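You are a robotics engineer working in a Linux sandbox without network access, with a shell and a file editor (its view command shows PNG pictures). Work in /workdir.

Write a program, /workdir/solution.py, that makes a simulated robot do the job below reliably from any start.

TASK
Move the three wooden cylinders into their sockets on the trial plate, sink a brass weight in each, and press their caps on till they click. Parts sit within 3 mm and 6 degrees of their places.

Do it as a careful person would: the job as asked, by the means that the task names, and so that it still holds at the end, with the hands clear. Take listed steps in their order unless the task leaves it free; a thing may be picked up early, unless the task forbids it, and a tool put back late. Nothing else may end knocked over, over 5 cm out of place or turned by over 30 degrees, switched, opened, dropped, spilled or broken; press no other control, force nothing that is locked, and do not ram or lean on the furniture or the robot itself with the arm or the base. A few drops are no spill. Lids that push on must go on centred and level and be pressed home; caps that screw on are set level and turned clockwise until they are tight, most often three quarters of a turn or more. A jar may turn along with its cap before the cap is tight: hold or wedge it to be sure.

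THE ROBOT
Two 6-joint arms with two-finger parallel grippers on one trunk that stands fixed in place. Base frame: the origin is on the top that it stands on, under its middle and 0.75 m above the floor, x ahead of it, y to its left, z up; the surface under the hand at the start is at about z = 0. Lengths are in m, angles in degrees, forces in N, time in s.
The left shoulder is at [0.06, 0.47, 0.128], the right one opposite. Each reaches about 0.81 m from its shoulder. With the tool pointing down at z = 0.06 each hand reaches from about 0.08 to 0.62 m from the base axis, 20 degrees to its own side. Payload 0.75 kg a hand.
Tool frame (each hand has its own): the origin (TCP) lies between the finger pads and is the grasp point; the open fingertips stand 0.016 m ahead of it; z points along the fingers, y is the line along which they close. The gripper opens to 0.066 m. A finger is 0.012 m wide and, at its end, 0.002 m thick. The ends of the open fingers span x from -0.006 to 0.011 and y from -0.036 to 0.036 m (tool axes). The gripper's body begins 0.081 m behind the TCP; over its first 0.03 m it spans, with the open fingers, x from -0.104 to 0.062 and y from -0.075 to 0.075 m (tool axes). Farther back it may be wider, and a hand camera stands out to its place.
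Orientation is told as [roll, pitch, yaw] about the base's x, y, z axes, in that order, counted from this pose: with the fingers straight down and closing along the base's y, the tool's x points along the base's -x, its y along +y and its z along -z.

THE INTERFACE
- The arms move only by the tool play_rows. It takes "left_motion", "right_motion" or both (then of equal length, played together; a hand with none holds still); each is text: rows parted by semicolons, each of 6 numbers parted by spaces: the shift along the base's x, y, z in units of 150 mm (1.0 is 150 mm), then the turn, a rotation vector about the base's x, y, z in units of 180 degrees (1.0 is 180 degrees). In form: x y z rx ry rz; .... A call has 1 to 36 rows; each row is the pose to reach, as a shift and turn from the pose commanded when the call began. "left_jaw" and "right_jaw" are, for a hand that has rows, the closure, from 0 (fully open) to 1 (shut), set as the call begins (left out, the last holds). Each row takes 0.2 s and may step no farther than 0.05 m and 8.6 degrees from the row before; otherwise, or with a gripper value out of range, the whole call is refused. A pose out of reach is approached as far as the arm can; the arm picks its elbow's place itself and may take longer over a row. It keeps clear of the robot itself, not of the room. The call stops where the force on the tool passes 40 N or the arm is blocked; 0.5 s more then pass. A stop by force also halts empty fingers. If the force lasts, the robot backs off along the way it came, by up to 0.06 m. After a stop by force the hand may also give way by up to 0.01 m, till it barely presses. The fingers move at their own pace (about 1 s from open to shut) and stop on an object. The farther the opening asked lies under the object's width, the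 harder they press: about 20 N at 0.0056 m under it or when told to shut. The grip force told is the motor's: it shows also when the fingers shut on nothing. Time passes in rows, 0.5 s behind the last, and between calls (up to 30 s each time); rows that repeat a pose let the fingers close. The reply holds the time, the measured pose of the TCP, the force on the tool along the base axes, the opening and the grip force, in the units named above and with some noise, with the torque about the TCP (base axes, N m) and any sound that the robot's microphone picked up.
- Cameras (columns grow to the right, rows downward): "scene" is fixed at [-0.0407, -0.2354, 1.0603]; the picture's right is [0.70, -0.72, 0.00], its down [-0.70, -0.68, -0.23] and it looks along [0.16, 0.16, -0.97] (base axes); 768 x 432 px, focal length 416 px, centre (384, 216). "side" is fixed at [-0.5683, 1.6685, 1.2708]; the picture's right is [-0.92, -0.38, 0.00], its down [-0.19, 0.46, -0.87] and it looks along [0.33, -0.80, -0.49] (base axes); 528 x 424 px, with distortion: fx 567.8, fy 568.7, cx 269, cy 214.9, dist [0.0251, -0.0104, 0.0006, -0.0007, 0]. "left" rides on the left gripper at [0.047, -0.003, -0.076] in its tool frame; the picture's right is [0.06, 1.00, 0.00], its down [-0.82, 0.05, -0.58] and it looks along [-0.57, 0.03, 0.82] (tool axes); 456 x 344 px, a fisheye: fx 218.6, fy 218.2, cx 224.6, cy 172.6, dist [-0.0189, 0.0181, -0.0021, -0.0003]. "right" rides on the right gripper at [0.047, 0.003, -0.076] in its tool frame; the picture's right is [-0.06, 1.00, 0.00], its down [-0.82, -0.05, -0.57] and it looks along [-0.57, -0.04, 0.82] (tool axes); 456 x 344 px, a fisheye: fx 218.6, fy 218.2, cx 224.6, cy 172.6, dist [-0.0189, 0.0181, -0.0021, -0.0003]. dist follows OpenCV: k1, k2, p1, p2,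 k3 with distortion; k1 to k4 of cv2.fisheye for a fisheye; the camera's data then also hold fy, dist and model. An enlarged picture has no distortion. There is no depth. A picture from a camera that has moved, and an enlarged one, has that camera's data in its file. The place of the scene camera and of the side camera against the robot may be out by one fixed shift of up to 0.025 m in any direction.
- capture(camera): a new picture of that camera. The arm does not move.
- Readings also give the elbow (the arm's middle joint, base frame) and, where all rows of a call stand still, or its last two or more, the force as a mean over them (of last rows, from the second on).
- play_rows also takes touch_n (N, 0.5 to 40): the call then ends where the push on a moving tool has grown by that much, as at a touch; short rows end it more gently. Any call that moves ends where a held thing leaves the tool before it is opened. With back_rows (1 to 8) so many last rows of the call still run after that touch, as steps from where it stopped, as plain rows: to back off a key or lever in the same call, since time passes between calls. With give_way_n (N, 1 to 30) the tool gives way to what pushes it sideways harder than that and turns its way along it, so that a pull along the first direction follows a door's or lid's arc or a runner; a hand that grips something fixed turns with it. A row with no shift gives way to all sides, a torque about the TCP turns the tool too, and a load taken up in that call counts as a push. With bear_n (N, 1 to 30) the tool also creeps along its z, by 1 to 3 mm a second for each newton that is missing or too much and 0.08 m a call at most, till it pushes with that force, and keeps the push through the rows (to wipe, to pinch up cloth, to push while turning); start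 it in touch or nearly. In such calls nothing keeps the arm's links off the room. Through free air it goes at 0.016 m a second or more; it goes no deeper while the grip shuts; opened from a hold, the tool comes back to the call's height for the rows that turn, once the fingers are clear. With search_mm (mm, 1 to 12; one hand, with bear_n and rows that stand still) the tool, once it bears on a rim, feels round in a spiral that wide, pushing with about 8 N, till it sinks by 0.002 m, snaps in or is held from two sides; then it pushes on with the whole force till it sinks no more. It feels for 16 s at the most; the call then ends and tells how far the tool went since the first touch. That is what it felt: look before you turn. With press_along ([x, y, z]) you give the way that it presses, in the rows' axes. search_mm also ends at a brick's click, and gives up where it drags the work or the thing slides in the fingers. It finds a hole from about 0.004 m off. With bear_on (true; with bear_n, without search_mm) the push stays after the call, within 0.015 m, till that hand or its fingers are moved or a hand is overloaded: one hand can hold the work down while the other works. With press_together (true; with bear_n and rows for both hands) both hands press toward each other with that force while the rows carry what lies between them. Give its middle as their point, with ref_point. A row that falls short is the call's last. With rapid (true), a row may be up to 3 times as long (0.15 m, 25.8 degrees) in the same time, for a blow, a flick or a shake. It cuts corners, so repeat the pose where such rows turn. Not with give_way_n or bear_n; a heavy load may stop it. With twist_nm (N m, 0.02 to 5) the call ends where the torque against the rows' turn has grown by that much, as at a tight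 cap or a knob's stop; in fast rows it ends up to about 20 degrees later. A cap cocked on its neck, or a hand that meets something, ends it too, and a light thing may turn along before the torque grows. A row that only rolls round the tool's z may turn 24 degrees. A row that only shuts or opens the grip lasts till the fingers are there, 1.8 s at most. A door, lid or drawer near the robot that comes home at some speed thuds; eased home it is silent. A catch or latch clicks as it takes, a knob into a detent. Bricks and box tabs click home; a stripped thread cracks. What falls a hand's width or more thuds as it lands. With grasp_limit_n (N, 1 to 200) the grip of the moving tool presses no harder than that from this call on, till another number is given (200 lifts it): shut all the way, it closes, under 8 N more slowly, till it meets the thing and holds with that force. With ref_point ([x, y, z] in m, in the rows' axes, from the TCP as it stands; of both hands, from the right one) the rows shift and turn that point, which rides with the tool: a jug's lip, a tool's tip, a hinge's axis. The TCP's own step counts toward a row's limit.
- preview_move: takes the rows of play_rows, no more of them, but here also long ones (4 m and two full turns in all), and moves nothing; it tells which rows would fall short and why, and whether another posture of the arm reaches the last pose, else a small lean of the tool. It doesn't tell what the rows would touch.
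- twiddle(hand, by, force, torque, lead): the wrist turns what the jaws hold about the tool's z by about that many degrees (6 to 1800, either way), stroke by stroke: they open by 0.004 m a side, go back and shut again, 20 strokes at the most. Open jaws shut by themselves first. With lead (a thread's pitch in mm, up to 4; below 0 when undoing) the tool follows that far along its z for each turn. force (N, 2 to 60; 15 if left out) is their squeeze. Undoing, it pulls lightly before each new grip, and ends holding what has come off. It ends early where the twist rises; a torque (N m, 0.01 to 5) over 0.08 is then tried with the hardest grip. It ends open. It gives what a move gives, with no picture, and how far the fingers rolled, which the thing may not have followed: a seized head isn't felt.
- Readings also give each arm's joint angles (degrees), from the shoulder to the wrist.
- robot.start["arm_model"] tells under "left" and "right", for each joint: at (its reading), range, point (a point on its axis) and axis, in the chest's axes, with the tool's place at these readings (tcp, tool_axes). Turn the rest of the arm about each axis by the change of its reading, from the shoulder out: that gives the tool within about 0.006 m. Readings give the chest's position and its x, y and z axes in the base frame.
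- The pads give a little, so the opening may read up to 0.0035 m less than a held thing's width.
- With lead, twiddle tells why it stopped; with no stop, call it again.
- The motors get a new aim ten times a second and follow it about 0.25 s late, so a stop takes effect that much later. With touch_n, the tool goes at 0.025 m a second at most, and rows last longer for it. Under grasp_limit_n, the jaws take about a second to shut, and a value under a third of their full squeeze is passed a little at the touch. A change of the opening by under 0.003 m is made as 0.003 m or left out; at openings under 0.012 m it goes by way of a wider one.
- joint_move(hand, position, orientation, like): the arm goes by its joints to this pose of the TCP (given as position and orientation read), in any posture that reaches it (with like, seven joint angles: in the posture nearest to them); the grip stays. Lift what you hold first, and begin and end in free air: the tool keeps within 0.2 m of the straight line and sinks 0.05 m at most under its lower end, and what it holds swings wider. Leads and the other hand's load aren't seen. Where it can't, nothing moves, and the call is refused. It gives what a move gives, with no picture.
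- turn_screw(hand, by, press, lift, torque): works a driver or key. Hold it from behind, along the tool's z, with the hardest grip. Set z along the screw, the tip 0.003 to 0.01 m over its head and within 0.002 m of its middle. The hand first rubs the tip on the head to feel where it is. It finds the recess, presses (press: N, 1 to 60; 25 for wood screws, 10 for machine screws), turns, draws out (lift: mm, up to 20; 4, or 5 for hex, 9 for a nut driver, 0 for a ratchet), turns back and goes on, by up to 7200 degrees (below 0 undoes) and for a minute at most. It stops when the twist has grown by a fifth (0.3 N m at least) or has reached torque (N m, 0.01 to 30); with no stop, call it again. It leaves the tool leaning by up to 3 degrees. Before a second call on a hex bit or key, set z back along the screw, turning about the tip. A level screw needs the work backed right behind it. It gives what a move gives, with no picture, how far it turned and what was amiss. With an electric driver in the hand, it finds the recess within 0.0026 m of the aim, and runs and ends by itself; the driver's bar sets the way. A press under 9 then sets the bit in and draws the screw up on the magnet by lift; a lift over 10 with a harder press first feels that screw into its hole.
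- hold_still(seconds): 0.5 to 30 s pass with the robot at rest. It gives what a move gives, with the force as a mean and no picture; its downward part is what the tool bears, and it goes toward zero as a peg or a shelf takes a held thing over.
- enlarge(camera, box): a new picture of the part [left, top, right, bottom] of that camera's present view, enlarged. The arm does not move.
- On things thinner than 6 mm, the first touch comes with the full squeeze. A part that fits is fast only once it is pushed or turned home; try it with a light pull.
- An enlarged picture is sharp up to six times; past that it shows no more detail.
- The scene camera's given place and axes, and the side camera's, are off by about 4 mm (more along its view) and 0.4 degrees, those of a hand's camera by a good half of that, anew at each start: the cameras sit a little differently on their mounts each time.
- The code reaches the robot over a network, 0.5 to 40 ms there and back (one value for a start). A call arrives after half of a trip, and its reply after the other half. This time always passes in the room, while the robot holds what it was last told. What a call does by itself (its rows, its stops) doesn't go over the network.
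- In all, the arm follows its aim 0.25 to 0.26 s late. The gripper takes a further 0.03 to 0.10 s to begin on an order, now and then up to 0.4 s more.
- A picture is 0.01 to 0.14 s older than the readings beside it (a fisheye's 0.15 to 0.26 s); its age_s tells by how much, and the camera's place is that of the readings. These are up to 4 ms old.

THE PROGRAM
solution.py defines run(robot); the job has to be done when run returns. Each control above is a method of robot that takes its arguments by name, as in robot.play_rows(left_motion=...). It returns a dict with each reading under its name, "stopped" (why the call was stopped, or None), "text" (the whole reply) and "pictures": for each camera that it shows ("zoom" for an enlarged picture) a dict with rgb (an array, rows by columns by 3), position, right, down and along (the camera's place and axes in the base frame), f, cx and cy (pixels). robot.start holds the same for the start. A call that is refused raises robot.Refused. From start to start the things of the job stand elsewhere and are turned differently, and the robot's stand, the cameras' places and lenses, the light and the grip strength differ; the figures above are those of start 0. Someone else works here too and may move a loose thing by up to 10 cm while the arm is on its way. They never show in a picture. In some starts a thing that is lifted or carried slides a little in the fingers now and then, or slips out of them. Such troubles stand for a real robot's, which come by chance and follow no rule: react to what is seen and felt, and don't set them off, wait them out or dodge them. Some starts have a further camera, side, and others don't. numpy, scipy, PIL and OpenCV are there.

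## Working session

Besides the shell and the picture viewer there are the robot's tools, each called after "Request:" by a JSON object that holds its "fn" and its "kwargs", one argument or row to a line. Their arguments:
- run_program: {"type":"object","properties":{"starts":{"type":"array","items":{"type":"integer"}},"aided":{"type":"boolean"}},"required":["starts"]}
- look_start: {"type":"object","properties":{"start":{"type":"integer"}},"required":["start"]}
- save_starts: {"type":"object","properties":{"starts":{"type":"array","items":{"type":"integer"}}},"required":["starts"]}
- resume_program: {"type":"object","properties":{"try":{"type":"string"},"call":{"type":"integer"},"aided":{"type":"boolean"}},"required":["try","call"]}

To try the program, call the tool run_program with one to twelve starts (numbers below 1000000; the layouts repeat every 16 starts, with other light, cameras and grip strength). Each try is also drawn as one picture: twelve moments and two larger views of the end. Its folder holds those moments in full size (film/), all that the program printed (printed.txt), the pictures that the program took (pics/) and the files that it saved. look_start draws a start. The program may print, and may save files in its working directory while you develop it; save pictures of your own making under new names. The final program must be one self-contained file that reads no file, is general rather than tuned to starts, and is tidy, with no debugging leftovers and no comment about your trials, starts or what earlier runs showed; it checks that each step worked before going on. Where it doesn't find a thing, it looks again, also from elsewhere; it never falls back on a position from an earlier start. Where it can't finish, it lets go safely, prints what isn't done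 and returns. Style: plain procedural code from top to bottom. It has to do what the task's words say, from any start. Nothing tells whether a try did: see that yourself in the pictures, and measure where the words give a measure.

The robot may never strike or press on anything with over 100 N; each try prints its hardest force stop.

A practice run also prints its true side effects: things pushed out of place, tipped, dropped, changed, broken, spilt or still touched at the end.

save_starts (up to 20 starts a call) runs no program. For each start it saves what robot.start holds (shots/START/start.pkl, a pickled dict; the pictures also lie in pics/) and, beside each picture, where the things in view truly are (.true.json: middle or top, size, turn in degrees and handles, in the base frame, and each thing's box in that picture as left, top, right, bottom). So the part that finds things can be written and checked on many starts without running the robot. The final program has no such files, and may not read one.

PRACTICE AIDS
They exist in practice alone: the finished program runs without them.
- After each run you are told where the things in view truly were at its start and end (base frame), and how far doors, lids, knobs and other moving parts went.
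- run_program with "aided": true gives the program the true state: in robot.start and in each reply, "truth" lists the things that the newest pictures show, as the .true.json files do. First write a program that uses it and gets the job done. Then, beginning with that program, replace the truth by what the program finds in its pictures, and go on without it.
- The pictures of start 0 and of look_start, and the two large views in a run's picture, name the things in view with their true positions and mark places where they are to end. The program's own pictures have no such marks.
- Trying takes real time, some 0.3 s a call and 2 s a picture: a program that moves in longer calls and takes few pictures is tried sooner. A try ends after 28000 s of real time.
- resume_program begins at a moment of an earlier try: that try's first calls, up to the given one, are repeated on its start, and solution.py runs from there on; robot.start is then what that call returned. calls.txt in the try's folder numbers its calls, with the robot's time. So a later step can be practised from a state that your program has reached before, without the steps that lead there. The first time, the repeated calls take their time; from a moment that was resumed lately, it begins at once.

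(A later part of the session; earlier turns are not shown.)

```bash
cd /workdir && cat src/60_planning.py src/65_choosing.py
```

```text
# ---------------------------------------------------------------- keeping clear of things
# A stance places the tool from its shoulder: bearing, distance, height, twist from the bearing, forward tilt.

# Balls that cover the gripper, in tool axes: x, y, z, radius, and the share of the opening that adds to y.
HAND_BALLS = np.array(
    [(x, y, -88, 20, 0) for x in (-10, 10) for y in (-62, -21, 21, 62)]
    + [(-104, 0, -118, 35, 0), (-60, 0, -122, 24, 0), (49, 0, -88, 18, 0), (0, 0, -128, 42, 0), (0, 0, -165, 42, 0)]
    + [(x, side * y, z, radius, side * 500) for side in (-1, 1)
       for x, y, z, radius in ((3, 2, 11, 6), (2, 4, -3, 10), (1, 9, -24, 17), (0, 16, -54, 26))]) * MM
AMPLE = 0.03
WALL_FROM_PLATE, LEFT_BOUND = 0.645, 0.72
ELBOW_CRANK = np.array([0, -11.2, 0, 0, 0, 0]) * DEG
MAST = [((0, 0, 0), (0, 0, 0.04), 0.052), ((0, 0, 0), (0, 0, 0.11), 0.042), ((0, 0, 0.07), (-0.22, 0, 0.68), 0.035)]


def stance_tool(hand, stance):
    bearing, distance, height, twist, tilt = np.moveaxis(stance, -1, 0)
    x, y, _ = SHOULDER[hand]
    return pose(np.stack([x + distance * np.cos(bearing), y + distance * np.sin(bearing), height], -1),
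                about("z", bearing + twist) @ about("y", -tilt) @ TOOL_DOWN)


def tool_stance(hand, tool):
    x, y, _ = tool[:3, 3] - SHOULDER[hand]
    bearing = np.arctan2(y, x)
    rot = about("z", -bearing) @ tool[:3, :3] @ TOOL_DOWN
    return np.array([bearing, np.hypot(x, y), tool[2, 3], np.arctan2(-rot[0, 1], rot[1, 1]),
                     np.arctan2(rot[2, 0], rot[2, 2])])


def arm_balls(hand, tools, opening, load=()):
    """The centres and radii of balls that cover an arm and its load at each of the tool's poses."""
    local = np.vstack([HAND_BALLS, *load])
    points = local[:, :3] + np.outer(local[:, 4] * opening, (0, 1, 0))
    joints = inverse(hand, tools)
    elbow, crank = elbow_place(hand, joints)[:, None], elbow_place(hand, joints + ELBOW_CRANK)[:, None]
    centres = [points @ tools[:, :3, :3].transpose(0, 2, 1) + tools[:, None, :3, 3],
               elbow + np.linspace(0, 1, 6)[:, None] * (wrist_place(tools)[:, None] - elbow),
               crank + np.array([[0], [0.25], [0.5], [0.75]]) * (SHOULDER[hand] - crank)]
    return np.concatenate(centres, 1), np.r_[local[:, 3], np.array([55, 50, 40, 40, 45, 45, 52, 40, 40, 50]) * MM], joints


def load_balls(part, grip):
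    """Balls, in tool axes, that cover a held part."""
    radius, height = part["radius"], part["height"]
    levels = np.linspace(0.45 * radius, height - 0.45 * radius, int(height / radius / 1.2) + 1)
    return [(*carry(grip, level * UP), 1.1 * radius, 0) for level in levels]


def make_obstacles(job, hand, parts):
    """What an arm has to keep off: posts (foot, head, radius), the planes round the leaflet, and a floor."""
    other = HANDS[hand == "left"]
    posts = [*MAST, (SHOULDER[hand] * [1, 1, 0], SHOULDER[hand] * [1, 1, 0.2], 0.11),
             (SHOULDER[other] * [1, 1, 0], SHOULDER[other] + 0.5 * UP, 0.11),
             (SHOULDER[other] + (0.2, 0, 0.17), SHOULDER[other] + (0.2, 0, 0.5), 0.13)]
    for size in range(3):
        foot = socket_place(job["plate"], size) * [1, 1, 0]
        posts.append((foot, foot + SOCKET_TOP * UP, RADIUS["tube"][size] + SOCKET_PLAY + SOCKET_WALL))
    posts += [(part["pose"][:3, 3], carry(part["pose"], part["height"] * UP), part["radius"]) for part in parts]
    feet, heads, radii = (np.array(column, float) for column in zip(*posts))
    corners = [(x, y, z) for y in (-LEAFLET_HALF, LEAFLET_HALF) for x, z in
               ((0, 0), (LEAFLET_RUN, LEAFLET_HEIGHT), (LEAFLET_DEPTH, LEAFLET_HEIGHT), (LEAFLET_DEPTH, 0))]
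    planes = np.unique(ConvexHull(carry(job["leaflet"], np.array(corners))).equations.round(6), axis=0)
    return {"middle": (feet + heads) / 2, "axis": unit(heads - feet), "half": np.linalg.norm(heads - feet, axis=1) / 2,
            "radius": radii, "planes": planes, "floor": 0.0, "wall": job["plate"]["pose"][1, 3] - WALL_FROM_PLATE}


def socket_place(plate, size):
    return carry(plate["pose"], np.array([0, (1 - size) * SOCKET_PITCH, PLATE_TOP]))


def distance_to(obstacles, points):
    """How far points lie from the nearest post or the leaflet."""
    flat = points.reshape(-1, 3).astype(np.float32)
    middle, axis, half, radius = (obstacles[key].astype(np.float32) for key in ("middle", "axis", "half", "radius"))
    along = axis @ flat.T - (axis * middle).sum(1)[:, None]
    square = (flat ** 2).sum(1) - 2 * middle @ flat.T + (middle ** 2).sum(1)[:, None]
    side, end = np.sqrt(np.maximum(square - along ** 2, 0)) - radius[:, None], abs(along) - half[:, None]
    posts = np.sqrt(np.maximum(side, 0) ** 2 + np.maximum(end, 0) ** 2) + np.minimum(np.maximum(side, end), 0)
    leaflet = (obstacles["planes"][:, :3] @ flat.T + obstacles["planes"][:, 3:]).max(0)
    return np.minimum(posts.min(0), leaflet).reshape(points.shape[:-1])


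def clearance(hand, tools, opening, load, obstacles):
    """The room that the arm has at each of the tool's poses; below zero if it touches or cannot reach."""
    centres, radii, joints = arm_balls(hand, tools, opening, load)
    sides = np.minimum(centres[..., 1] - obstacles["wall"], LEFT_BOUND - centres[..., 1] + (centres[..., 2] > 0.3))
    room = np.minimum(distance_to(obstacles, centres), sides)
    count = len(HAND_BALLS) + len(load)
    own = np.linalg.norm((centres[:, :count] - SHOULDER[hand])[..., :2], axis=-1) - 0.07
    floor = centres[:, :count, 2] - obstacles["floor"] + np.where(radii[:count] < 0.011, AMPLE, 0.005)
    room[:, :count] = np.minimum(room[:, :count], np.minimum(own, floor))
    slack = np.minimum(0.2 * np.minimum(joints - JOINT_RANGE[0], JOINT_RANGE[1] - joints).min(1),
                       LONGEST_REACH - np.linalg.norm(wrist_place(tools) - SHOULDER[hand], axis=1))
    return np.minimum((room - radii).min(1), 3 * slack)


def plan_path(hand, start, goal, opening, load, obstacles):
    """A smooth way between two poses of the tool, as poses, and the room that the arm has at each."""
    ends = np.array([tool_stance(hand, start), tool_stance(hand, goal)])
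    scale = np.array([0.35, 1, 1, 0.08, 0.15])
    knots, line = np.r_[0, 0, 0, 1, 2, 3, 3, 3] / 3, ends[0] + np.array([[0], [1], [3], [5], [6]]) / 6 * np.diff(ends, axis=0)
    end_room = clearance(hand, stance_tool(hand, ends), opening, load, obstacles)

    def judge(points, count):
        stances = BSpline(knots, np.eye(5), 2)(np.linspace(0, 1, count)) @ points
        tools = stance_tool(hand, stances)
        room = clearance(hand, tools.reshape(-1, 4, 4), opening, load, obstacles).reshape(-1, count)
        from_ends = np.linalg.norm((stances[:, :, None] - ends) * scale, axis=-1)
        lack = np.maximum(np.minimum((end_room + 0.3 * from_ends).min(2), 1.5 * AMPLE) - room, 0)
        length = np.sqrt(((np.diff(stances, axis=1) * scale) ** 2).sum((1, 2)) * count)
        return length + 20 * lack.max(1) + 30 * lack.mean(1), tools, room

    chance = np.random.default_rng(0)
    best, best_cost = line, np.inf
    for lift in (0.03, 0.12, 0.06):
        mean = line + np.outer((0, 1, 1, 1, 0), (0, 0, lift, 0, 0))
        width = np.outer((0, 1, 1, 1, 0), 0.05 / scale)
        for _ in range(7):
            trials = mean + width * chance.standard_normal((100, 5, 5))
            trials[0], trials[1] = mean, best
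            costs = judge(trials, 28)[0]
            if costs.min() < best_cost:
                best, best_cost = trials[costs.argmin()], costs.min()
            chosen = trials[np.argsort(costs)[:12]]
            mean, width = chosen.mean(0), 0.3 * width + 0.7 * chosen.std(0)
        _, tools, room = judge(best[None], 80)
        if room.min() > min(AMPLE, *end_room) - 3 * MM:
            break
    return tools[0], room[0]


# ---------------------------------------------------------------- choosing how to carry a part

PAD = np.array([0.003, 0.0, 0.011])
GRASP_DEPTH = {"tube": 0.032, "weight": 0.017, "cap": 0.018}
MOUTH = {"tube": SOCKET_TOP - PLATE_TOP, "weight": BORE_DEPTH, "cap": NECK_HEIGHT}
GATE = dict(MOUTH, cap=NECK_HEIGHT + HEIGHT["weight"][0] - BORE_DEPTH)
HEADROOM = 0.036
STEEPEST_TILT = {"tube": (20, 25, 30), "weight": (30, 30, 30), "cap": (30, 30, 30)}
RELAY_COST = 0.012
TWISTS = np.arange(-150, 151, 10) * DEG


def tilts_for(part):
    """The angles between the fingers and its axis at which a part may be held."""
    if is_lying(part["pose"]):
        return np.outer((1, -1), np.arange(50 if part["kind"] == "tube" else 35, 66, 5)).ravel() * DEG
    return np.r_[0:46:5, -10, -20] * DEG


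def grip_of(part, tilt):
    """A part's pose in the axes of a tool that takes it with this tilt: near its top, or by its middle if it lies."""
    rot = (about("y", -tilt) @ TOOL_DOWN).T
    level = part["height"] / 2 if is_lying(part["pose"]) else part["height"] - GRASP_DEPTH[part["kind"]]
    return pose(PAD - rot[:, 2] * level, rot)


def wide_opening(part):
    return min(2 * part["radius"] + 0.022, FULL_OPENING)


def holding_tool(frame, grip, spin):
    """The pose of a tool that holds a part at the pose frame, for one spin about its axis or an array of them."""
    return frame @ pose(np.zeros((*np.shape(spin), 3)), about("z", spin)) @ np.linalg.inv(grip)


def lift_of(part, frame, grip, seated):
    """How far over a hold the hand comes and goes."""
    depth = part["radius"] if is_lying(frame) else part["height"] - (PAD - grip[:3, 3]) @ grip[:3, 2]
    return HEADROOM + max(depth, GATE[part["kind"]] * seated)


def best_hold(hand, part, frame, grip, obstacles, seated):
    """The merit and the spin of the roomiest way to take or leave a part at the pose frame."""
    twists, ahead = (np.array([0, np.pi]), UP) if is_lying(frame) else (TWISTS, frame[:3, 3] - SHOULDER[hand])
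    (x, y), across = ahead @ frame[:3, :2], grip[1, :2]
    spins = np.arctan2(y, x) + twists - np.arctan2(-across[0], across[1])
    column = np.repeat(holding_tool(frame, grip, spins)[None], 3, 0)
    column[..., 2, 3] += np.array([[0], [0.5], [1]]) * lift_of(part, frame, grip, seated)
    room = clearance(hand, column.reshape(-1, 4, 4), wide_opening(part), (), obstacles).reshape(3, -1).min(0)
    merit = np.minimum(room, AMPLE) - 0.001 * abs(twists)
    return merit.max(), spins[merit.argmax()]


def find_part(job, kind, size):
    return next((part for part in job["parts"] if (part["kind"], part["size"]) == (kind, size)), None)


def host_of(job, part):
    """The thing that takes the part."""
    return job["plate"] if part["kind"] == "tube" else find_part(job, "tube", part["size"])


def seat_place(part, host):
    """Where the part's foot is when it is home in or on its host."""
    if part["kind"] == "tube":
        return socket_place(host, part["size"])
    return carry(host["pose"], (host["height"] - MOUTH[part["kind"]]) * UP)


def obstacles_round(job, hand, part, seated):
    """What the hand has to keep off while it holds this part on the table or at its seat."""
    return make_obstacles(job, hand, [other for other in job["parts"] if other["size"] != part["size"]
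                                      or other["kind"] != part["kind"] and not (seated and other.get("placed"))])


def choose_way(job, part):
    """The merit, hand and grip to carry a part with, and a spot to leave it at if it cannot go to its seat at once."""
    grips = [grip_of(part, tilt) for tilt in tilts_for(part)]
    upright = dict(part, pose=np.eye(4))
    onward_grips = [grip_of(upright, tilt * DEG) for tilt in range(0, STEEPEST_TILT[part["kind"]][part["size"]] + 1, 5)]
    obstacles = {key: obstacles_round(job, key[0], part, key[1]) for key in product(HANDS, (False, True))}

    def merits(frame, choice, seated=False):
        return np.array([[best_hold(hand, part, frame, grip, obstacles[hand, seated], seated)[0]
                          - 0.012 * abs(abs(grip[0, 2]) - 0.17) for grip in choice] for hand in HANDS])

    taking = merits(part["pose"], grips)
    seating = merits(pose(seat_place(part, host_of(job, part))), onward_grips, True)
    ways = [] if is_lying(part["pose"]) else [(np.minimum(taking[:, :len(onward_grips)], seating), None)]
    if not ways or ways[0][0].max() < AMPLE - RELAY_COST:
        for spot, penalty in free_spots(job, part):
            first = np.minimum(taking, merits(pose(spot), grips))
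            second = np.minimum(merits(pose(spot), onward_grips), seating).max()
            ways.append((0.8 * np.minimum(first, second) + 0.1 * (first + second) - RELAY_COST - penalty, spot))
    merit, spot = max(ways, key=lambda way: way[0].max(), default=(taking - 1, None))
    side, number = np.unravel_index(merit.argmax(), merit.shape)
    return {"part": part, "merit": merit.max(), "hand": HANDS[side], "grip": grips[number], "spot": spot}


def free_spots(job, part):
    """Bare spots of the table round the plate, each with a penalty for lying close to things or out of the way."""
    spots = table_grid((0.26, 0), 0.18, 0.3, 0.01)
    posts = distance_to(obstacles_round(job, "left", part, False), spots + 0.01 * UP)
    room = np.minimum(posts, off_plate(job["plate"], spots) + 0.01) - part["radius"]
    merit = np.minimum(room, 0.06) - 0.05 * abs(spots[:, 1])
    return [(spots[n], 0.03 * (0.06 - merit[n])) for n in peaks(spots, np.where(room > 0.025, merit, -1), 0.05, 0, 30)]
```

```bash
cd /workdir && cat src/70_looking.py src/80_job.py dev/wrap.py
```

```text
# ---------------------------------------------------------------- looking and mapping

PARKED = np.array([0.0, 0.22, 0.32, 0.0, 0.0])
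VANTAGES = np.array([(50, 0.3, 0.3, 0, -10), (90, 0.26, 0.3, 0, -10), (60, 0.36, 0.29, 140, 0), (10, 0.3, 0.3, 0, -15)])
LANDMARK, LOOSE, IN_FINGERS = spread(2, 0.05, 0.02, 0.5), spread(4, 0.05, 0.02, 3), spread(3, 3, 2, 2)
REACHES = (0.05, 0.03, 0.02, 0.012, 0.008)
SURE = 0.55


def name_of(kind, size):
    return f"{SIZES[size]} {'cylinder' if kind == 'tube' else kind}"


def surround(place, radius, low, high):
    """Points round an upright cylinder."""
    return np.vstack([place + radius * circle(12) + z * UP for z in (low, high)])


def missing_parts(job, kinds=RADIUS):
    return [(kind, size) for kind in kinds for size in range(3) if not find_part(job, kind, size)]


def forget(job, part):
    """Take a part off the map, and note where it was last."""
    job["parts"] = [other for other in job["parts"] if other is not part]
    job["lost"][part["kind"], part["size"]] = middle_of(part)


def travel(job, arm, goal):
    """Take the tool to a true pose on a way that is clear of everything."""
    hand, held = arm["hand"], arm["held"]
    obstacles = make_obstacles(job, hand, [part for part in job["parts"] if part is not held])
    obstacles["floor"] = max((HEIGHT["tube"][size] + 0.015 for _, size in missing_parts(job, ["tube"])), default=0)
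    load = load_balls(held, arm["grip"]) if held else ()
    tools, room = plan_path(hand, true_tool(arm), goal, arm["opening"], load, obstacles)
    note(f"travel {arm['hand']} to {goal[:3, 3].round(3)} room {(room[[0, room.argmin(), -1]] * 1e3).round()}")  #DEV
    if room.min() < min(room[0], 0) - 4 * MM:
        raise RuntimeError(f"there is no clear way for the {hand} arm")
    follow(arm, inverse(hand, tools), BRISK)


def park(job, arm):
    goal = stance_tool(arm["hand"], PARKED)
    if np.linalg.norm(gap(true_tool(arm), goal)[:3]) > 1.5 * AMPLE:
        travel(job, arm, goal)


def use_arm(job, hand):
    """Park the other arm and give this one."""
    park(job, job["arms"][HANDS[hand == "left"]])
    return job["arms"][hand]


def withdraw(arm):
    """Park an arm before anything is known: up, back along itself, and round."""
    start = tool_stance(arm["hand"], true_tool(arm))
    risen = np.array([start[0], start[1] - 0.04, max(start[2], 0.25), *start[3:]])
    drawn = np.array([0.9 * start[0], 0.26, 0.31, *(0.7 * start[3:])])
    stances = np.vstack([np.linspace(a, b, 8) for a, b in ((start, risen), (risen, drawn), (drawn, PARKED))])
    follow(arm, inverse(arm["hand"], stance_tool(arm["hand"], stances)), BRISK)


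def locate(job, arm, views, doubt):
    """Fit a hand's camera, whose pose has the covariance doubt, and copies of the plate and the parts to its views."""
    tool = true_tool(arm)
    camera = tool @ arm["mount"]
    copies = [dict(thing, shown=0, support=0.0, seen=None, in_hand=thing is arm["held"])
              for thing in (job["plate"], *job["parts"])]
    things, freedom, resting = [], {"camera": doubt}, []
    for thing in copies:
        outline = surround(np.zeros(3), thing.get("radius", 0.1) + 0.02, 0, thing.get("height", 0))
        if thing["in_hand"] or pixels(views[0], camera, carry(thing["pose"], outline))[1].any():
            fixed = thing["kind"] == "plate" or thing.get("placed")
            freedom[len(things)] = IN_FINGERS if thing["in_hand"] else LANDMARK if fixed else LOOSE
            resting += [len(things)] * (not thing["in_hand"])
            things.append(thing)
    things.append(make_fingers(tool, arm["opening"]))
    reach = min(2 * np.sqrt(np.trace(doubt[3:, 3:]) + np.trace(doubt[:3, :3]) / 0.3 ** 2), 14 * DEG)
    if reach > 2 * DEG and resting:
        aimed = aim(views[0], camera, things, resting, reach)
        for thing in things:
            if thing["in_hand"]:
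                thing["pose"] = aimed @ np.linalg.inv(camera) @ thing["pose"]
        camera = aimed
    if len(freedom) > 1:
        camera, doubt = fit(views, camera, things, freedom, REACHES)
    return {"camera": camera, "doubt": doubt, "copies": copies, "things": things,
            "shown": sum(things[n]["shown"] for n in resting),
            "found": sum(things[n]["shown"] * things[n]["support"] for n in resting)}


def refit_held(views, camera, part, things, tool):
    """Where a held part fits poorly, try whether it has slid or swung between the fingers."""
    others, start = [thing for thing in things if thing is not part], part["pose"]
    hinge = tool @ pose(PAD)
    for swung, slid in product((0, -15, 15, -30, 30), (0, 7, 14, 21, 28, -7)):
        if part["support"] > (SURE if swung else 0.85):
            break
        frame = hinge @ pose((0, 0, 0), about("y", swung * DEG)) @ np.linalg.inv(hinge) @ start @ pose(-slid * MM * UP)
        trial = dict(part, pose=frame)
        fit(views, camera, [trial, *others], {0: IN_FINGERS}, REACHES)
        if trial["support"] > part["support"] + 0.08:
            part.update(trial)


def look(job, arm, detail=None, map_doubt=0.5):
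    """Fit what the hand's camera shows, with an enlarged view of the points detail, and give the whole view.

    This corrects the arm's offsets and the grip; the plate and each part get their fitted copy as "seen".
    """
    tool, held = true_tool(arm), arm["held"]
    views = [take_view(job["robot"], arm["hand"])]
    if detail is not None:
        views.append(take_zoom(job["robot"], views[0], tool @ arm["mount"], detail))
    if held:
        held["pose"] = tool @ arm["grip"]
    slopes = joint_slopes(arm, arm["mount"])
    best = locate(job, arm, views, slopes @ arm["doubt"] @ slopes.T + spread(map_doubt, 0.5, 0.1, 0.1))
    if best["found"] < SURE * best["shown"]:
        anew = locate(job, arm, views, slopes @ FIRST_DOUBT @ slopes.T + spread(5, 5, 0.1, 0.1))
        if anew["found"] > 1.3 * best["found"] and anew["copies"][0]["support"] * anew["copies"][0]["shown"] > 20:
            best = anew
    for thing, copy in zip((job["plate"], *job["parts"]), best["copies"]):
        thing["seen"] = copy
    seen_tool = best["camera"] @ np.linalg.inv(arm["mount"])
    if best["found"] > max(15, 0.3 * best["shown"]):
        arm["offsets"] = inverse(arm["hand"], seen_tool) - arm["joints"]
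        arm["doubt"] = np.linalg.solve(slopes, np.linalg.solve(slopes, best["doubt"]).T)
    if held:
        refit_held(views, best["camera"], held["seen"], best["things"], seen_tool)
        if held["seen"]["support"] > 0.4:
            arm["grip"] = np.linalg.inv(seen_tool) @ held["seen"]["pose"]
    note_look(job, arm, views, best["camera"], best["things"], 0, tool)  #DEV
    return views[0]


def in_line_with(part, eye, point):
    """Whether the part shows about where a point does."""
    axis = carry(part["pose"], np.outer(np.linspace(0, part["height"], 12), UP)) - eye
    return np.linalg.norm(np.cross(axis, unit(point - eye)), axis=1).min() < part["radius"] + 0.005


def identify(job, view, camera, blockers, kind, sizes, place):
    """The part of this kind that an enlarged view shows near a place, or None."""
    fallen = [size for size in sizes if (kind, size) in job["lost"]]
    height = HEIGHT[kind][0]
    zoom = take_zoom(job["robot"], view, camera, surround(place, 0.045 + 0.4 * height * bool(fallen), 0, height))
    places, fits = ground(job["plate"], place, 0.03, 0.03, 0.002), []
    for size, lying in [*product(sizes, [False]), *product(fallen, [True])]:
        others = [part for part in job["parts"] if (part["kind"], part["size"]) != (kind, size)]
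        fits += [part for part in fit_loose(zoom, camera, [job["plate"], *others, *blockers], kind, size, places, lying)
                 if not any(np.linalg.norm(middle_of(part) - middle_of(other)) < other["radius"] + 0.008 for other in others)]
    part = max(fits, key=lambda part: part["support"], default=None)
    note(f"spot {kind} {place[:2].round(3)} {view['name']} " + " ".join(f"{f['size']}{'L' * int(is_lying(f['pose']))}:{f['support']:.2f}" for f in sorted(fits, key=lambda f: -f["support"])[:4]))  #DEV
    if not part or part["support"] < SURE:
        return None
    if kind == "weight" and is_lying(part["pose"]):
        return part if (middle_of(part) - job["lost"][kind, part["size"]]) @ part["pose"][:3, 2] > 0 else end_for_end(part)
    return part


def spot_parts(job, view, camera, blockers=()):
    """Bring the map up to date with the loose parts that a view shows where none is expected."""
    places = ground(job["plate"], (0.27, 0), 0.42, 0.62, 0.003)
    places = places[distance_to(make_obstacles(job, "left", []), places + 0.015 * UP) > -0.01]
    taken = [part for part in job["parts"] if part.get("placed")] + [arm["held"] for arm in job["arms"].values() if arm["held"]]
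    for kind, lying in product(RADIUS, (False, True)):
        sizes = [size for size in range(3) if not any(part is find_part(job, kind, size) for part in taken)]
        sought = [size for size in sizes if not lying or (kind, size) in job["lost"]]
        if not sought:
            continue
        merit = np.max([outline_merits(view, camera, kind, size, places, lying).max(0) for size in sought], axis=0)
        for n in peaks(places, merit, 0.025, 0.35, 10):
            centre = places[n] + UP * (RADIUS[kind][1] if lying else 0.6 * HEIGHT[kind][2])
            if merit[n] < 0.65 and not missing_parts(job, [kind]):
                break
            if any(in_line_with(part, camera[:3, 3], centre) for part in job["parts"] if part["kind"] == kind):
                continue
            part = identify(job, view, camera, blockers, kind, sizes, places[n])
            known = part and find_part(job, kind, part["size"])
            if known and part["support"] > 0.75:
                around = np.linalg.norm((places - middle_of(known))[:, :2], axis=1) < 0.015
                if merit[around].max(initial=0) < 0.6 * merit[n] or known["support"] < part["support"] - 0.15:
                    forget(job, known)
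                    known = None
            if part and not known:
                job["parts"].append(part)
                job["lost"].pop((kind, part["size"]), None)


def survey(job):
    spot_parts(job, take_view(job["robot"], "scene"), job["scene"])


def look_round(job, arm):
    """Look for missing parts with a hand's camera, and then with the scene camera."""
    view = look(job, arm)
    spot_parts(job, view, true_tool(arm) @ arm["mount"], [make_fingers(true_tool(arm), arm["opening"])])
    if missing_parts(job):
        survey(job)


def search(job, kinds):
    """Look from one place after another while a part of these kinds is missing."""
    for hand in HANDS:
        if missing_parts(job, kinds):
            use_arm(job, hand)
            survey(job)
    for vantage, hand in product(VANTAGES, HANDS):
        if missing_parts(job, kinds):
            arm, inward = use_arm(job, hand), -np.sign(SHOULDER[hand][1]) * DEG
            set_opening(arm, FULL_OPENING)
            travel(job, arm, stance_tool(hand, vantage * (inward, 1, 1, inward, DEG)))
            look_round(job, arm)


def map_table(job):
    """Find the plate, the leaflet and the parts with the scene camera."""
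    robot = job["robot"]
    view, camera = take_view(robot, "scene"), camera_pose(robot.start["pictures"]["scene"])
    plate = spot_plate(view, camera)
    if plate is None:
        raise RuntimeError("the trial plate is not in sight")
    zoom = take_zoom(robot, view, camera, carry(plate["pose"], 1.15 * plate["solids"][0]["corners"]))
    camera, _ = fit([zoom], camera, [plate], {"camera": spread(0.01, 15, 0.01, 0.01), 0: spread(20, 0.01, 0.01, 5)},
                    (0.012, 0.008, 0.005, 0.003, 0.002), 0.005)
    leaflet = spot_leaflet(view, camera)
    note(f"plate {plate['pose'][:3, 3].round(3)} {plate['support']:.2f} leaflet {None if leaflet is None else leaflet[:3, 3].round(3)}")  #DEV
    if leaflet is None:
        leaflet = plate["pose"] @ pose((0.13, 0, 0))
    job.update(plate=plate, leaflet=leaflet, scene=camera)
    spot_parts(job, view, camera)


def get_bearings(job, arm, shift_map):
    """Look at the plate from above, to learn the arm's offsets and how its camera sits toward the fingers."""
    hand = arm["hand"]
    stance = tool_stance(hand, pose(job["plate"]["pose"][:3, 3]))
    travel(job, arm, stance_tool(hand, np.array([stance[0], stance[1] - 0.16, 0.26, 0, 0])))
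    look(job, arm, map_doubt=15 if shift_map else 5)
    view = look(job, arm, map_doubt=3)
    if job["plate"]["seen"]["support"] < 0.4:
        raise RuntimeError(f"the {hand} hand's camera does not show the plate")
    camera, fingers = true_tool(arm) @ arm["mount"], make_fingers(true_tool(arm), arm["opening"])
    fit([view], camera, [fingers], {0: spread(3, 3, 0.15, 0.15)}, (0.08, *REACHES))
    note(f"fingers {fingers['support']:.2f} {fingers['shown']} {(gap(arm['mount'], np.linalg.inv(fingers['pose']) @ camera) * 1e3).round(1)}")  #DEV
    if fingers["support"] > 0.4:
        arm["mount"] = np.linalg.inv(fingers["pose"]) @ camera
    tool = camera @ np.linalg.inv(arm["mount"])
    if shift_map:
        shift = pose(gap(tool, forward(hand, arm["joints"]))[:3] * [1, 1, 0])
        note(f"shift {shift[:3, 3].round(4)}")  #DEV
        for thing in (job["plate"], *job["parts"]):
            thing["pose"] = shift @ thing["pose"]
        job.update(leaflet=shift @ job["leaflet"], scene=shift @ job["scene"])
        tool = shift @ tool
    arm["offsets"] = inverse(hand, tool) - arm["joints"]
    if missing_parts(job):
        look_round(job, arm)


# ---------------------------------------------------------------- handling the parts

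TIP = np.array([0.003, 0.0, 0.016])
HIGH_HOVER, LOW_HOVER = 0.011, 0.005
PUSH_STEP, HARDEST_PUSH = 5, 28
MOST_TROUBLES = 8


def pick_up(job, arm, part, grip):
    """Take a part in this grip and lift it."""
    name = name_of(part["kind"], part["size"])
    _, spin = best_hold(arm["hand"], part, part["pose"], grip, obstacles_round(job, arm["hand"], part, False), False)
    lift = lift_of(part, part["pose"], grip, False)
    set_opening(arm, wide_opening(part))
    travel(job, arm, raised(holding_tool(part["pose"], grip, spin), lift))
    heights, height = [lift - HEADROOM + HIGH_HOVER + (TIP - PAD)[2], 0], None
    for attempt in range(8):
        look(job, arm)
        if part["seen"]["support"] < (SURE if height is None else 0.4):
            raise RuntimeError(f"the {name} is not where it was")
        part["pose"] = part["seen"]["pose"]
        goal = holding_tool(part["pose"], grip, spin)
        off = gap(true_tool(arm), raised(goal, height or 0))
        note(f"  pick off {(off / np.repeat([MM, DEG], 3)).round(1)}")  #DEV
        if height is None or max(np.hypot(*off[:2]), abs(off[2])) < (3 + attempt / 2) * MM:
            if not heights:
                break
            height = heights.pop(0)
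        settle(arm, raised(goal, height), 3 * MM)
    else:
        raise RuntimeError(f"the hand does not get to the {name}")
    trim(arm, PAD, carry(goal, PAD), 0.7 * MM)
    grip = np.linalg.inv(true_tool(arm)) @ part["pose"]
    set_opening(arm, 0)
    note(f"  opening {arm['opening']} for {2 * part['radius']}")  #DEV
    if not -0.004 < arm["opening"] - 2 * part["radius"] < 0.002:
        raise RuntimeError(f"the fingers have not closed on the {name}")
    arm.update(held=part, grip=grip, source=middle_of(part) * [1, 1, 0], clicked=False)
    move(arm, raised(true_tool(arm), lift), CALM)
    look(job, arm)


def sight_place(job, arm, spot, detail):
    """Look again, and give the place that the held part's foot is to go to: its seat as seen, or else the spot."""
    part = arm["held"]
    if spot is not None:
        look(job, arm)
        return spot
    host = host_of(job, part)
    mouth = seat_place(part, host) + MOUTH[part["kind"]] * UP
    look(job, arm, surround(mouth, part["radius"] + 0.014, -0.015, 0.06) if detail else None)
    if host["seen"]["support"] < 0.4:
        raise RuntimeError(f"the seat of the {name_of(part['kind'], part['size'])} does not show")
    return seat_place(part, host["seen"])


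def hover(job, arm, spin, spot, place, height):
    """Hold the part upright with its foot this high over its place, and give that place as last seen."""
    for attempt in range(6):
        settle(arm, holding_tool(pose(place + height * UP), arm["grip"], spin), 2.5 * MM)
        trim(arm, arm["grip"][:3, 3], place, 1.5 * MM)
        place = sight_place(job, arm, spot, True)
        held = true_tool(arm) @ arm["grip"]
        off, lean = held[:3, 3] - place - height * UP, np.hypot(*held[:2, 2])
        note(f"  hover {height * 1e3:.0f} off {(off * 1e3).round(1)} lean {lean / DEG:.1f}")  #DEV
        if arm["clicked"] or max(np.hypot(*off[:2]) / (3 * MM), abs(off[2]) / (4 * MM), lean / (2 * DEG)) < 1 + attempt / 8:
            return place
    raise RuntimeError(f"the {arm['hand']} hand does not come to rest over its place")


def enter(job, arm, spin, place):
    """Bring the held part's foot through the mouth of its seat, and give the seat's place as last seen."""
    kind = arm["held"]["kind"]
    for aside in (np.zeros(3), np.zeros(3), *(1.5 * MM * circle(4))):
        place = hover(job, arm, spin, None, place, MOUTH[kind] + LOW_HOVER)
        foot = arm["grip"][:3, 3]
        trim(arm, foot, place + aside, 0.5 * MM)
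        entered = lower(arm, (carry(true_tool(arm), foot) - place)[2] - MOUTH[kind] + 4 * MM)
        note(f"  lower {entered} {((carry(true_tool(arm), foot) - place - MOUTH[kind] * UP) * 1e3).round(1)}")  #DEV
        if entered or arm["clicked"]:
            return place
    raise RuntimeError(f"the {name_of(kind, arm['held']['size'])} does not go into its seat")


def press(arm, local, place):
    """Push a point, given in tool axes, down over a place, harder step by step and one step past the cap's click."""
    lowest = carry(true_tool(arm), local)[2] - 8 * MM
    for _ in range(8):
        clicked = arm["clicked"]
        give = -PUSH_STEP * joint_slopes(arm, pose(local))[2] / JOINT_STIFFNESS
        step_joints(arm, give + 0.7 * wrist_change(arm, local, place)[0], 2)
        note(f"  push {arm['push']}: {((carry(true_tool(arm), local) - place) * 1e3).round(1)} lead {(lead(arm) / DEG).round(1)}")  #DEV
        if clicked or arm["push"] > HARDEST_PUSH or carry(true_tool(arm), local)[2] < lowest:
            break


def set_down(job, arm, spot):
    """Carry the held part to a spot on the table, or without one to its seat, and let it go there."""
    hand, part = arm["hand"], arm["held"]
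    kind, seated = part["kind"], spot is None
    frame = pose(seat_place(part, host_of(job, part)) if seated else spot)
    _, spin = best_hold(hand, part, frame, arm["grip"], obstacles_round(job, hand, part, seated), seated)
    travel(job, arm, raised(holding_tool(frame, arm["grip"], spin), lift_of(part, frame, arm["grip"], seated)))
    place = hover(job, arm, spin, spot, sight_place(job, arm, spot, False), GATE[kind] * seated + HIGH_HOVER)
    if not seated:
        lower(arm, HIGH_HOVER + 0.015)
    else:
        place = enter(job, arm, spin, place)
        under_fingers = (TIP - arm["grip"][:3, 3]) @ arm["grip"][:3, 2] - 3 * MM
        height = max(MOUTH[kind] - under_fingers, 0) if kind == "weight" else 2 * MM
        move(arm, holding_tool(pose(place + height * UP), arm["grip"], spin), GENTLE, True)
        trim(arm, arm["grip"][:3, 3], place, 2 * MM)
        note(f"  down {((carry(true_tool(arm), arm['grip'][:3, 3]) - place) * 1e3).round(1)} for {height * 1e3:.0f}")  #DEV
        if kind != "weight":
            lower(arm, 0.012)
        if kind == "cap":
            press(arm, arm["grip"][:3, 3], place)
    step_joints(arm, -lead(arm), 2)
    note(f"  rest {((carry(true_tool(arm), arm['grip'][:3, 3]) - place) * 1e3).round(1)}")  #DEV
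    let_go(job, arm, part)


def press_from_above(arm, cap):
    """Press a cap that lies on its cylinder with the shut fingertips."""
    start, top = true_tool(arm), carry(cap["seen"]["pose"], cap["height"] * UP)
    set_opening(arm, 0)
    settle(arm, pose(top + 0.012 * UP - start[:3, :3] @ TIP, start[:3, :3]), 3 * MM)
    trim(arm, TIP, top, 1 * MM)
    lower(arm, 0.02)
    press(arm, TIP, top)
    step_joints(arm, -lead(arm), 2)
    move(arm, start, CALM)


def let_go(job, arm, part):
    """Open the fingers, rise, and see whether the part is home or stands under the hand; else it counts as lost."""
    host, seated = host_of(job, part), False
    if arm["held"]:
        part["pose"] = true_tool(arm) @ arm["grip"]
        seated = np.linalg.norm((middle_of(part) - seat_place(part, host))[:2]) < 0.02
        part["pose"] = pose(seat_place(part, host) if seated else middle_of(part) * [1, 1, 0])
    arm["held"] = None
    set_opening(arm, wide_opening(part))
    top = carry(part["pose"], part["height"] * UP)
    move(arm, raised(true_tool(arm), max(top[2] + HEADROOM - carry(true_tool(arm), TIP)[2], 0)), CALM)
    look(job, arm, surround(top, 0.04, -0.04, 0.01) if seated else None)
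    if seated and part["kind"] == "cap" and not arm["clicked"] and part["seen"]["support"] > 0.4:
        press_from_above(arm, part)
        set_opening(arm, wide_opening(part))
        look(job, arm, surround(top, 0.04, -0.04, 0.01))
    off = np.linalg.norm(part["seen"]["pose"][:3, 3] - seat_place(part, host["seen"])) if seated else 0
    note(f"  left: seated {seated} support {part['seen']['support']:.2f} off {off * 1e3:.1f} clicked {arm['clicked']}")  #DEV
    if part["seen"]["support"] < 0.5 or off > 3 * MM:
        forget(job, part)
        look_round(job, arm)
    elif seated:
        part.update(placed=True, clicked=arm["clicked"])
    else:
        part["pose"] = part["seen"]["pose"]


def recover(job, arm, part):
    """After a trouble with a part: put it back if it is still held, and get the hand clear of it."""
    if arm["held"] and arm["opening"] > part["radius"] and not arm["clicked"]:
        move(arm, raised(true_tool(arm), HEADROOM), CALM)
        set_down(job, arm, arm["source"])
    else:
        let_go(job, arm, part)


def do_step(job, kind):
    """Bring the three parts of a kind home, the one that is easiest to get at first."""
    troubles = 0
    while job["busy"] or sum(part["kind"] == kind and "placed" in part for part in job["parts"]) < 3:
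        try:
            if job["busy"]:
                recover(job, *job["busy"])
            else:
                carry_next(job, kind)
            job["busy"] = None
        except RuntimeError as trouble:
            troubles += 1
            print(f"Trouble: {trouble}")
            note(f"TROUBLE {trouble}")  #DEV
            if troubles > MOST_TROUBLES:
                raise


def carry_next(job, kind):
    """Move one loose part of this kind to its seat, or to a spot from where it can get there."""
    survey(job)
    search(job, [kind])
    ways = [choose_way(job, part) for part in job["parts"] if part["kind"] == kind and "placed" not in part]
    way = max(ways, key=lambda way: way["merit"] - 2 * MM * way["part"]["size"], default=None)
    if way is None:
        raise RuntimeError(f"the {name_of(*missing_parts(job, [kind])[0])} is nowhere to be seen")
    note(f"== {name_of(kind, way['part']['size'])} {way['hand']} tilt {-np.arcsin(way['grip'][0, 2]) / DEG:.0f} merit {way['merit'] * 1e3:.0f} spot {way['spot']}")  #DEV
    if way["merit"] < -RELAY_COST:
        raise RuntimeError(f"the {name_of(kind, way['part']['size'])} is out of reach")
    arm = use_arm(job, way["hand"])
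    job["busy"] = arm, way["part"]
    pick_up(job, arm, way["part"], way["grip"])
    survey(job)
    set_down(job, arm, way["spot"])


def run(robot):
    job = {"robot": robot, "arms": {hand: make_arm(robot, hand) for hand in HANDS}, "parts": [], "lost": {}, "busy": None}
    for arm in job["arms"].values():
        withdraw(arm)
    map_table(job)
    for hand in HANDS:
        get_bearings(job, use_arm(job, hand), hand == HANDS[0])
    search(job, RADIUS)
    note_map(job)  #DEV
    for kind in RADIUS:
        do_step(job, kind)
    for arm in job["arms"].values():
        park(job, arm)


# ================================================================ development wrapper
import pickle, time, traceback, types, copy
LOG, NOTES, SNAPS, CLOCK = [], [], [], [0.0]
KN={'tall wooden cylinder':('tube',0),'medium wooden cylinder':('tube',1),'short wooden cylinder':('tube',2),'large brass weight':('weight',0),'medium brass weight':('weight',1),'small brass weight':('weight',2),'large cylinder cap':('cap',0),'medium cylinder cap':('cap',1),'small cylinder cap':('cap',2)}
np.set_printoptions(suppress=True, linewidth=200, legacy='1.25')
TRUTH = {}

def note(text):
    NOTES.append(f"[{len(LOG) - 1} {CLOCK[0]:.0f}s] {text}")

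def note_look(job, arm, views, camera, things, reach, tool):
    g = gap(tool, true_tool(arm))
    text = f"   look {(g[:3] * 1e3).round(1)} {(g[3:] / DEG).round(1)} " + " ".join(
        f"{t['kind'][0]}{t.get('size', '')}:{t['support']:.2f}/{t['shown']}" for t in things if t.get('shown', 0) > 0)
    if arm["held"]:
        p, G = arm["held"], arm["grip"]
        text += f" grip {(carry(G, (p['height'] - GRASP_DEPTH[p['kind']]) * UP) * 1e3).round(1)} {(np.arcsin(G[:2, 2]) / DEG).round(1)}"
    note(text)
    SNAPS.append(("fitted", len(LOG) - len(views), len(views), camera, [dict(t, seen=None) for t in things]))

def note_map(job):
    note("map " + " ".join(f"{p['kind'][0]}{p['size']}{((p['pose'][:2, 3] - (TRUTH[p['kind'], p['size']]['centre'][:2] if (p['kind'], p['size']) in TRUTH else 0)) * 1e3).round()}" for p in job["parts"]) + f" missing {missing_parts(job)}")

def _log(name, k, r):
    r2 = dict(r)
    r2["pictures"] = {c: dict(p, rgb=cv2.imencode(".png", p["rgb"])[1]) for c, p in r.get("pictures", {}).items()}
    LOG.append((name, k, r2))
    CLOCK[0] = r.get("time", CLOCK[0])
    for t in r.get("truth", []):
        TRUTH[KN.get(t["name"], t["name"])] = t
    if r.get("stopped"):
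        note(f"STOPPED {r['stopped']}")
    extra = [l for l in r["text"].split("\n") if not l.startswith(("time", "left", "right", "chest", "taken", "stopped", "stops so far", "hardest press"))]
    if extra and name not in ("capture", "enlarge"):
        note("TEXT " + " | ".join(extra)[:300])

def _snap(f):
    def g(job, *a, **k):
        SNAPS.append((f.__name__, len(LOG), copy.deepcopy((job, a, k), {id(job["robot"]): None})))
        return f(job, *a, **k)
    return g

for _n in ("look", "spot_parts", "travel", "choose_way"):
    globals()[_n] = _snap(globals()[_n])

_play = play
def play(arm, commands, *a, **k):
    r = _play(arm, commands, *a, **k)
    SNAPS.append(("play", len(LOG) - 1, arm["hand"], inverse(arm["hand"], np.array(commands)), arm["joints"], arm["sense"], arm["sag"], arm["offsets"], arm["held"] and (arm["held"]["kind"], arm["held"]["size"])))
    return r

_run = run
def run(robot):
    def method(name):
        def f(**k):
            r = getattr(robot, name)(**k)
            _log(name, k, r)
            return r
        return f
    proxy = types.SimpleNamespace(start=robot.start, Refused=robot.Refused, **{n: method(n) for n in ("play_rows", "capture", "enlarge", "hold_still", "preview_move", "joint_move")})
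    _log("start", {}, robot.start)
    t0, c0 = time.time(), time.process_time()
    try:
        _run(proxy)
    except Exception:
        note(traceback.format_exc())
        print(traceback.format_exc()[-300:])
    note(f"END real {time.time() - t0:.0f} cpu {time.process_time() - c0:.0f}")
    print(NOTES[-1])
    open("notes.txt", "w").write("\n".join(NOTES) + "\n")
    pickle.dump(SNAPS, open("snaps.pkl", "wb"))
    for i in range(0, len(LOG), 100):
        pickle.dump(LOG[i:i + 100], open(f"log{i // 100:02d}.pkl", "wb"))
```

Request:
{"fn": "run_program", "kwargs": {
  "starts": [3,15,0,1],
  "aided": true
}}

```text
start 3: the program ran to its end; ended at 921 s after 1154 calls; force stops 0; side effects: none; picture: runs/012_start3/film.png
truly, at the start (base frame, m): tall wooden cylinder middle [0.323, -0.375, 0.09], turned 158.0 degrees; large brass weight middle [0.201, 0.29, 0.026], turned 10.0 degrees; medium wooden cylinder middle [0.409, -0.071, 0.075], turned 19.0 degrees; medium brass weight middle [0.425, -0.202, 0.026], turned -148.0 degrees; short wooden cylinder middle [0.426, 0.283, 0.06], turned 92.0 degrees; small brass weight middle [0.435, -0.158, 0.026], turned 21.0 degrees; large cylinder cap middle [0.108, -0.281, 0.016], turned -22.0 degrees; medium cylinder cap middle [0.341, 0.253, 0.016], turned 145.0 degrees; small cylinder cap middle [0.19, -0.347, 0.016], turned 79.0 degrees; notebook middle [0.605, 0.48, 0.007], turned -84.0 degrees; leaflet middle [0.567, -0.1, 0.133], turned -88.0 degrees; oil can middle [0.645, 0.721, 0.093], turned -75.0 degrees
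truly, at the end (base frame, m): tall wooden cylinder middle [0.316, 0.075, 0.098], turned -113.0 degrees; medium wooden cylinder middle [0.315, -0.021, 0.083], turned 31.0 degrees; medium brass weight middle [0.316, -0.02, 0.146], turned -153.0 degrees; short wooden cylinder middle [0.315, -0.114, 0.068], turned -1.0 degrees; small brass weight middle [0.316, -0.114, 0.116], turned 56.0 degrees; large cylinder cap middle [0.316, 0.075, 0.19], turned 0.0 degrees; medium cylinder cap middle [0.315, -0.021, 0.16], turned 122.0 degrees; small cylinder cap middle [0.315, -0.114, 0.13], turned 60.0 degrees
Trouble: the fingers have not closed on the large cap
Trouble: the large cap is not where it was
Trouble: the large cap is not where it was
Trouble: the large cap is not where it was
Trouble: the large cap does not go into its seat
Trouble: the large cap does not go into its seat
[1154 921s] END real 1234 cpu 84

start 15: the program ran to its end; ended at 361 s after 566 calls; force stops 0; side effects: none; picture: runs/012_start15/film.png
truly, at the start (base frame, m): tall wooden cylinder middle [0.191, -0.326, 0.09], turned -75.0 degrees; large brass weight middle [0.24, 0.026, 0.026], turned 24.0 degrees; medium wooden cylinder middle [0.2, -0.091, 0.075], turned -47.0 degrees; medium brass weight middle [0.226, -0.444, 0.026], turned -161.0 degrees; short wooden cylinder middle [0.169, 0.264, 0.06], turned 102.0 degrees; small brass weight middle [0.28, -0.296, 0.026], turned 148.0 degrees; large cylinder cap middle [0.161, -0.238, 0.016], turned 174.0 degrees; medium cylinder cap middle [0.08, 0.249, 0.016], turned -120.0 degrees; small cylinder cap middle [0.082, -0.259, 0.016], turned -51.0 degrees; notebook middle [0.405, 0.48, 0.007], turned -84.0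 degrees; oil can middle [0.445, 0.72, 0.093], turned -75.0 degrees; leaflet middle [0.39, -0.011, 0.133], turned -94.0 degrees; sticky notes middle [0.445, -0.52, 0.005], turned -102.0 degrees
truly, at the end (base frame, m): tall wooden cylinder middle [0.116, 0.075, 0.098], turned -116.0 degrees; large brass weight middle [0.205, 0.032, 0.015], turned -56.0 degrees; medium wooden cylinder middle [0.114, -0.019, 0.083], turned -14.0 degrees; medium brass weight middle [0.115, -0.019, 0.146], turned -60.0 degrees; short wooden cylinder middle [0.115, -0.114, 0.068], turned 35.0 degrees; small brass weight middle [0.115, -0.114, 0.116], turned 152.0 degrees; large cylinder cap middle [0.161, -0.238, 0.016], turned 174.0 degrees; medium cylinder cap middle [0.08, 0.249, 0.016], turned -120.0 degrees; small cylinder cap middle [0.082, -0.259, 0.016], turned -51.0 degrees; leaflet middle [0.39, -0.011, 0.133], turned -94.0 degrees; notebook middle [0.405, 0.48, 0.007], turned -84.0 degrees; oil can middle [0.445, 0.72, 0.093], turned -75.0 degrees
Trouble: stopped in row 7 (left hand): the held thing left the tool; the commanded pose is now the measured one
Trouble: the large weight is out of reach
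Trouble: the large weight is out of reach
Trouble: the large weight is out of reach
Trouble: the large weight is out of reach
Trouble: the large weight is out of reach
Trouble: the large weight is out of reach
Trouble: the large weight is out of reach
Trouble: the large weight is out of reach
d)
    ~~~~~~~^^^^^^^^^^^
  File "solution.py", line 1480, in do_step
    carry_next(job, kind)
    ~~~~~~~~~~^^^^^^^^^^^
  File "solution.py", line 1500, in carry_next
    raise RuntimeError(f"the {name_of(kind, way['part']['size'])} is out of reach")
RuntimeError: the large weight is out of reach

[566 338s] END real 659 cpu 69

start 0: the program ran to its end; ended at 406 s after 582 calls; force stops 0; side effects: none; picture: runs/012_start0/film.png
truly, at the start (base frame, m): tall wooden cylinder middle [0.129, -0.349, 0.09], turned -64.0 degrees; large brass weight middle [0.103, -0.072, 0.026], turned -41.0 degrees; medium wooden cylinder middle [0.32, 0.143, 0.075], turned 144.0 degrees; medium brass weight middle [0.21, -0.238, 0.026], turned -126.0 degrees; short wooden cylinder middle [0.134, 0.33, 0.06], turned 67.0 degrees; small brass weight middle [0.1, -0.142, 0.026], turned -132.0 degrees; large cylinder cap middle [0.242, -0.342, 0.016], turned 7.0 degrees; medium cylinder cap middle [0.092, 0.046, 0.016], turned -11.0 degrees; small cylinder cap middle [0.268, -0.228, 0.016], turned 144.0 degrees; leaflet middle [0.503, 0.034, 0.133], turned -91.0 degrees; sticky notes middle [0.545, -0.52, 0.005], turned -102.0 degrees
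truly, at the end (base frame, m): tall wooden cylinder middle [0.216, 0.075, 0.098], turned -143.0 degrees; large brass weight middle [0.215, 0.076, 0.176], turned 54.0 degrees; medium wooden cylinder middle [0.215, -0.021, 0.083], turned 122.0 degrees; medium brass weight middle [0.214, -0.02, 0.146], turned -81.0 degrees; short wooden cylinder middle [0.216, -0.114, 0.068], turned -141.0 degrees; small brass weight middle [0.1, -0.142, 0.026], turned -132.0 degrees; large cylinder cap middle [0.242, -0.342, 0.016], turned 7.0 degrees; medium cylinder cap middle [0.092, 0.046, 0.016], turned -11.0 degrees; small cylinder cap middle [0.268, -0.228, 0.016], turned 144.0 degrees; leaflet middle [0.503, 0.034, 0.133], turned -91.0 degrees; sticky notes middle [0.545, -0.52, 0.005], turned -102.0 degrees
Trouble: there is no clear way for the left arm
Trouble: the small weight is not where it was
Trouble: the small weight is out of reach
Trouble: the small weight is out of reach
Trouble: the small weight is out of reach
Trouble: the small weight is out of reach
Trouble: the small weight is out of reach
Trouble: the small weight is out of reach
Trouble: the small weight is out of reach
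d)
    ~~~~~~~^^^^^^^^^^^
  File "solution.py", line 1480, in do_step
    carry_next(job, kind)
    ~~~~~~~~~~^^^^^^^^^^^
  File "solution.py", line 1500, in carry_next
    raise RuntimeError(f"the {name_of(kind, way['part']['size'])} is out of reach")
RuntimeError: the small weight is out of reach

[582 386s] END real 678 cpu 75

start 1: the program ran to its end; ended at 620 s after 783 calls; force stops 0; side effects: none; picture: runs/012_start1/film.png
truly, at the start (base frame, m): tall wooden cylinder middle [0.3, -0.245, 0.09], turned 148.0 degrees; large brass weight middle [0.292, 0.081, 0.026], turned 106.0 degrees; medium wooden cylinder middle [0.225, 0.258, 0.075], turned -36.0 degrees; medium brass weight middle [0.384, -0.284, 0.026], turned 19.0 degrees; short wooden cylinder middle [0.356, 0.311, 0.06], turned -57.0 degrees; small brass weight middle [0.071, -0.188, 0.026], turned -111.0 degrees; large cylinder cap middle [0.15, -0.283, 0.016], turned -159.0 degrees; medium cylinder cap middle [-0.015, 0.199, 0.016], turned 78.0 degrees; small cylinder cap middle [0.006, -0.15, 0.016], turned 34.0 degrees; leaflet middle [0.506, -0.003, 0.133], turned -88.0 degrees
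truly, at the end (base frame, m): tall wooden cylinder middle [0.215, 0.074, 0.098], turned -177.0 degrees; large brass weight middle [0.215, 0.075, 0.176], turned -74.0 degrees; medium wooden cylinder middle [0.216, -0.021, 0.083], turned -57.0 degrees; medium brass weight middle [0.215, -0.02, 0.146], turned 86.0 degrees; short wooden cylinder middle [0.215, -0.115, 0.068], turned -12.0 degrees; small brass weight middle [0.216, -0.115, 0.116], turned -132.0 degrees; large cylinder cap middle [0.215, 0.074, 0.19], turned 150.0 degrees; medium cylinder cap middle [0.216, -0.021, 0.16], turned 122.0 degrees; small cylinder cap middle [0.215, -0.115, 0.13], turned 41.0 degrees; notebook middle [0.505, 0.48, 0.007], turned -84.0 degrees; sticky notes middle [0.545, -0.52, 0.005], turned -102.0 degrees; oil can middle [0.545, 0.721, 0.093], turned -75.0 degrees
Trouble: the large cylinder is not where it was
[783 620s] END real 884 cpu 68
```

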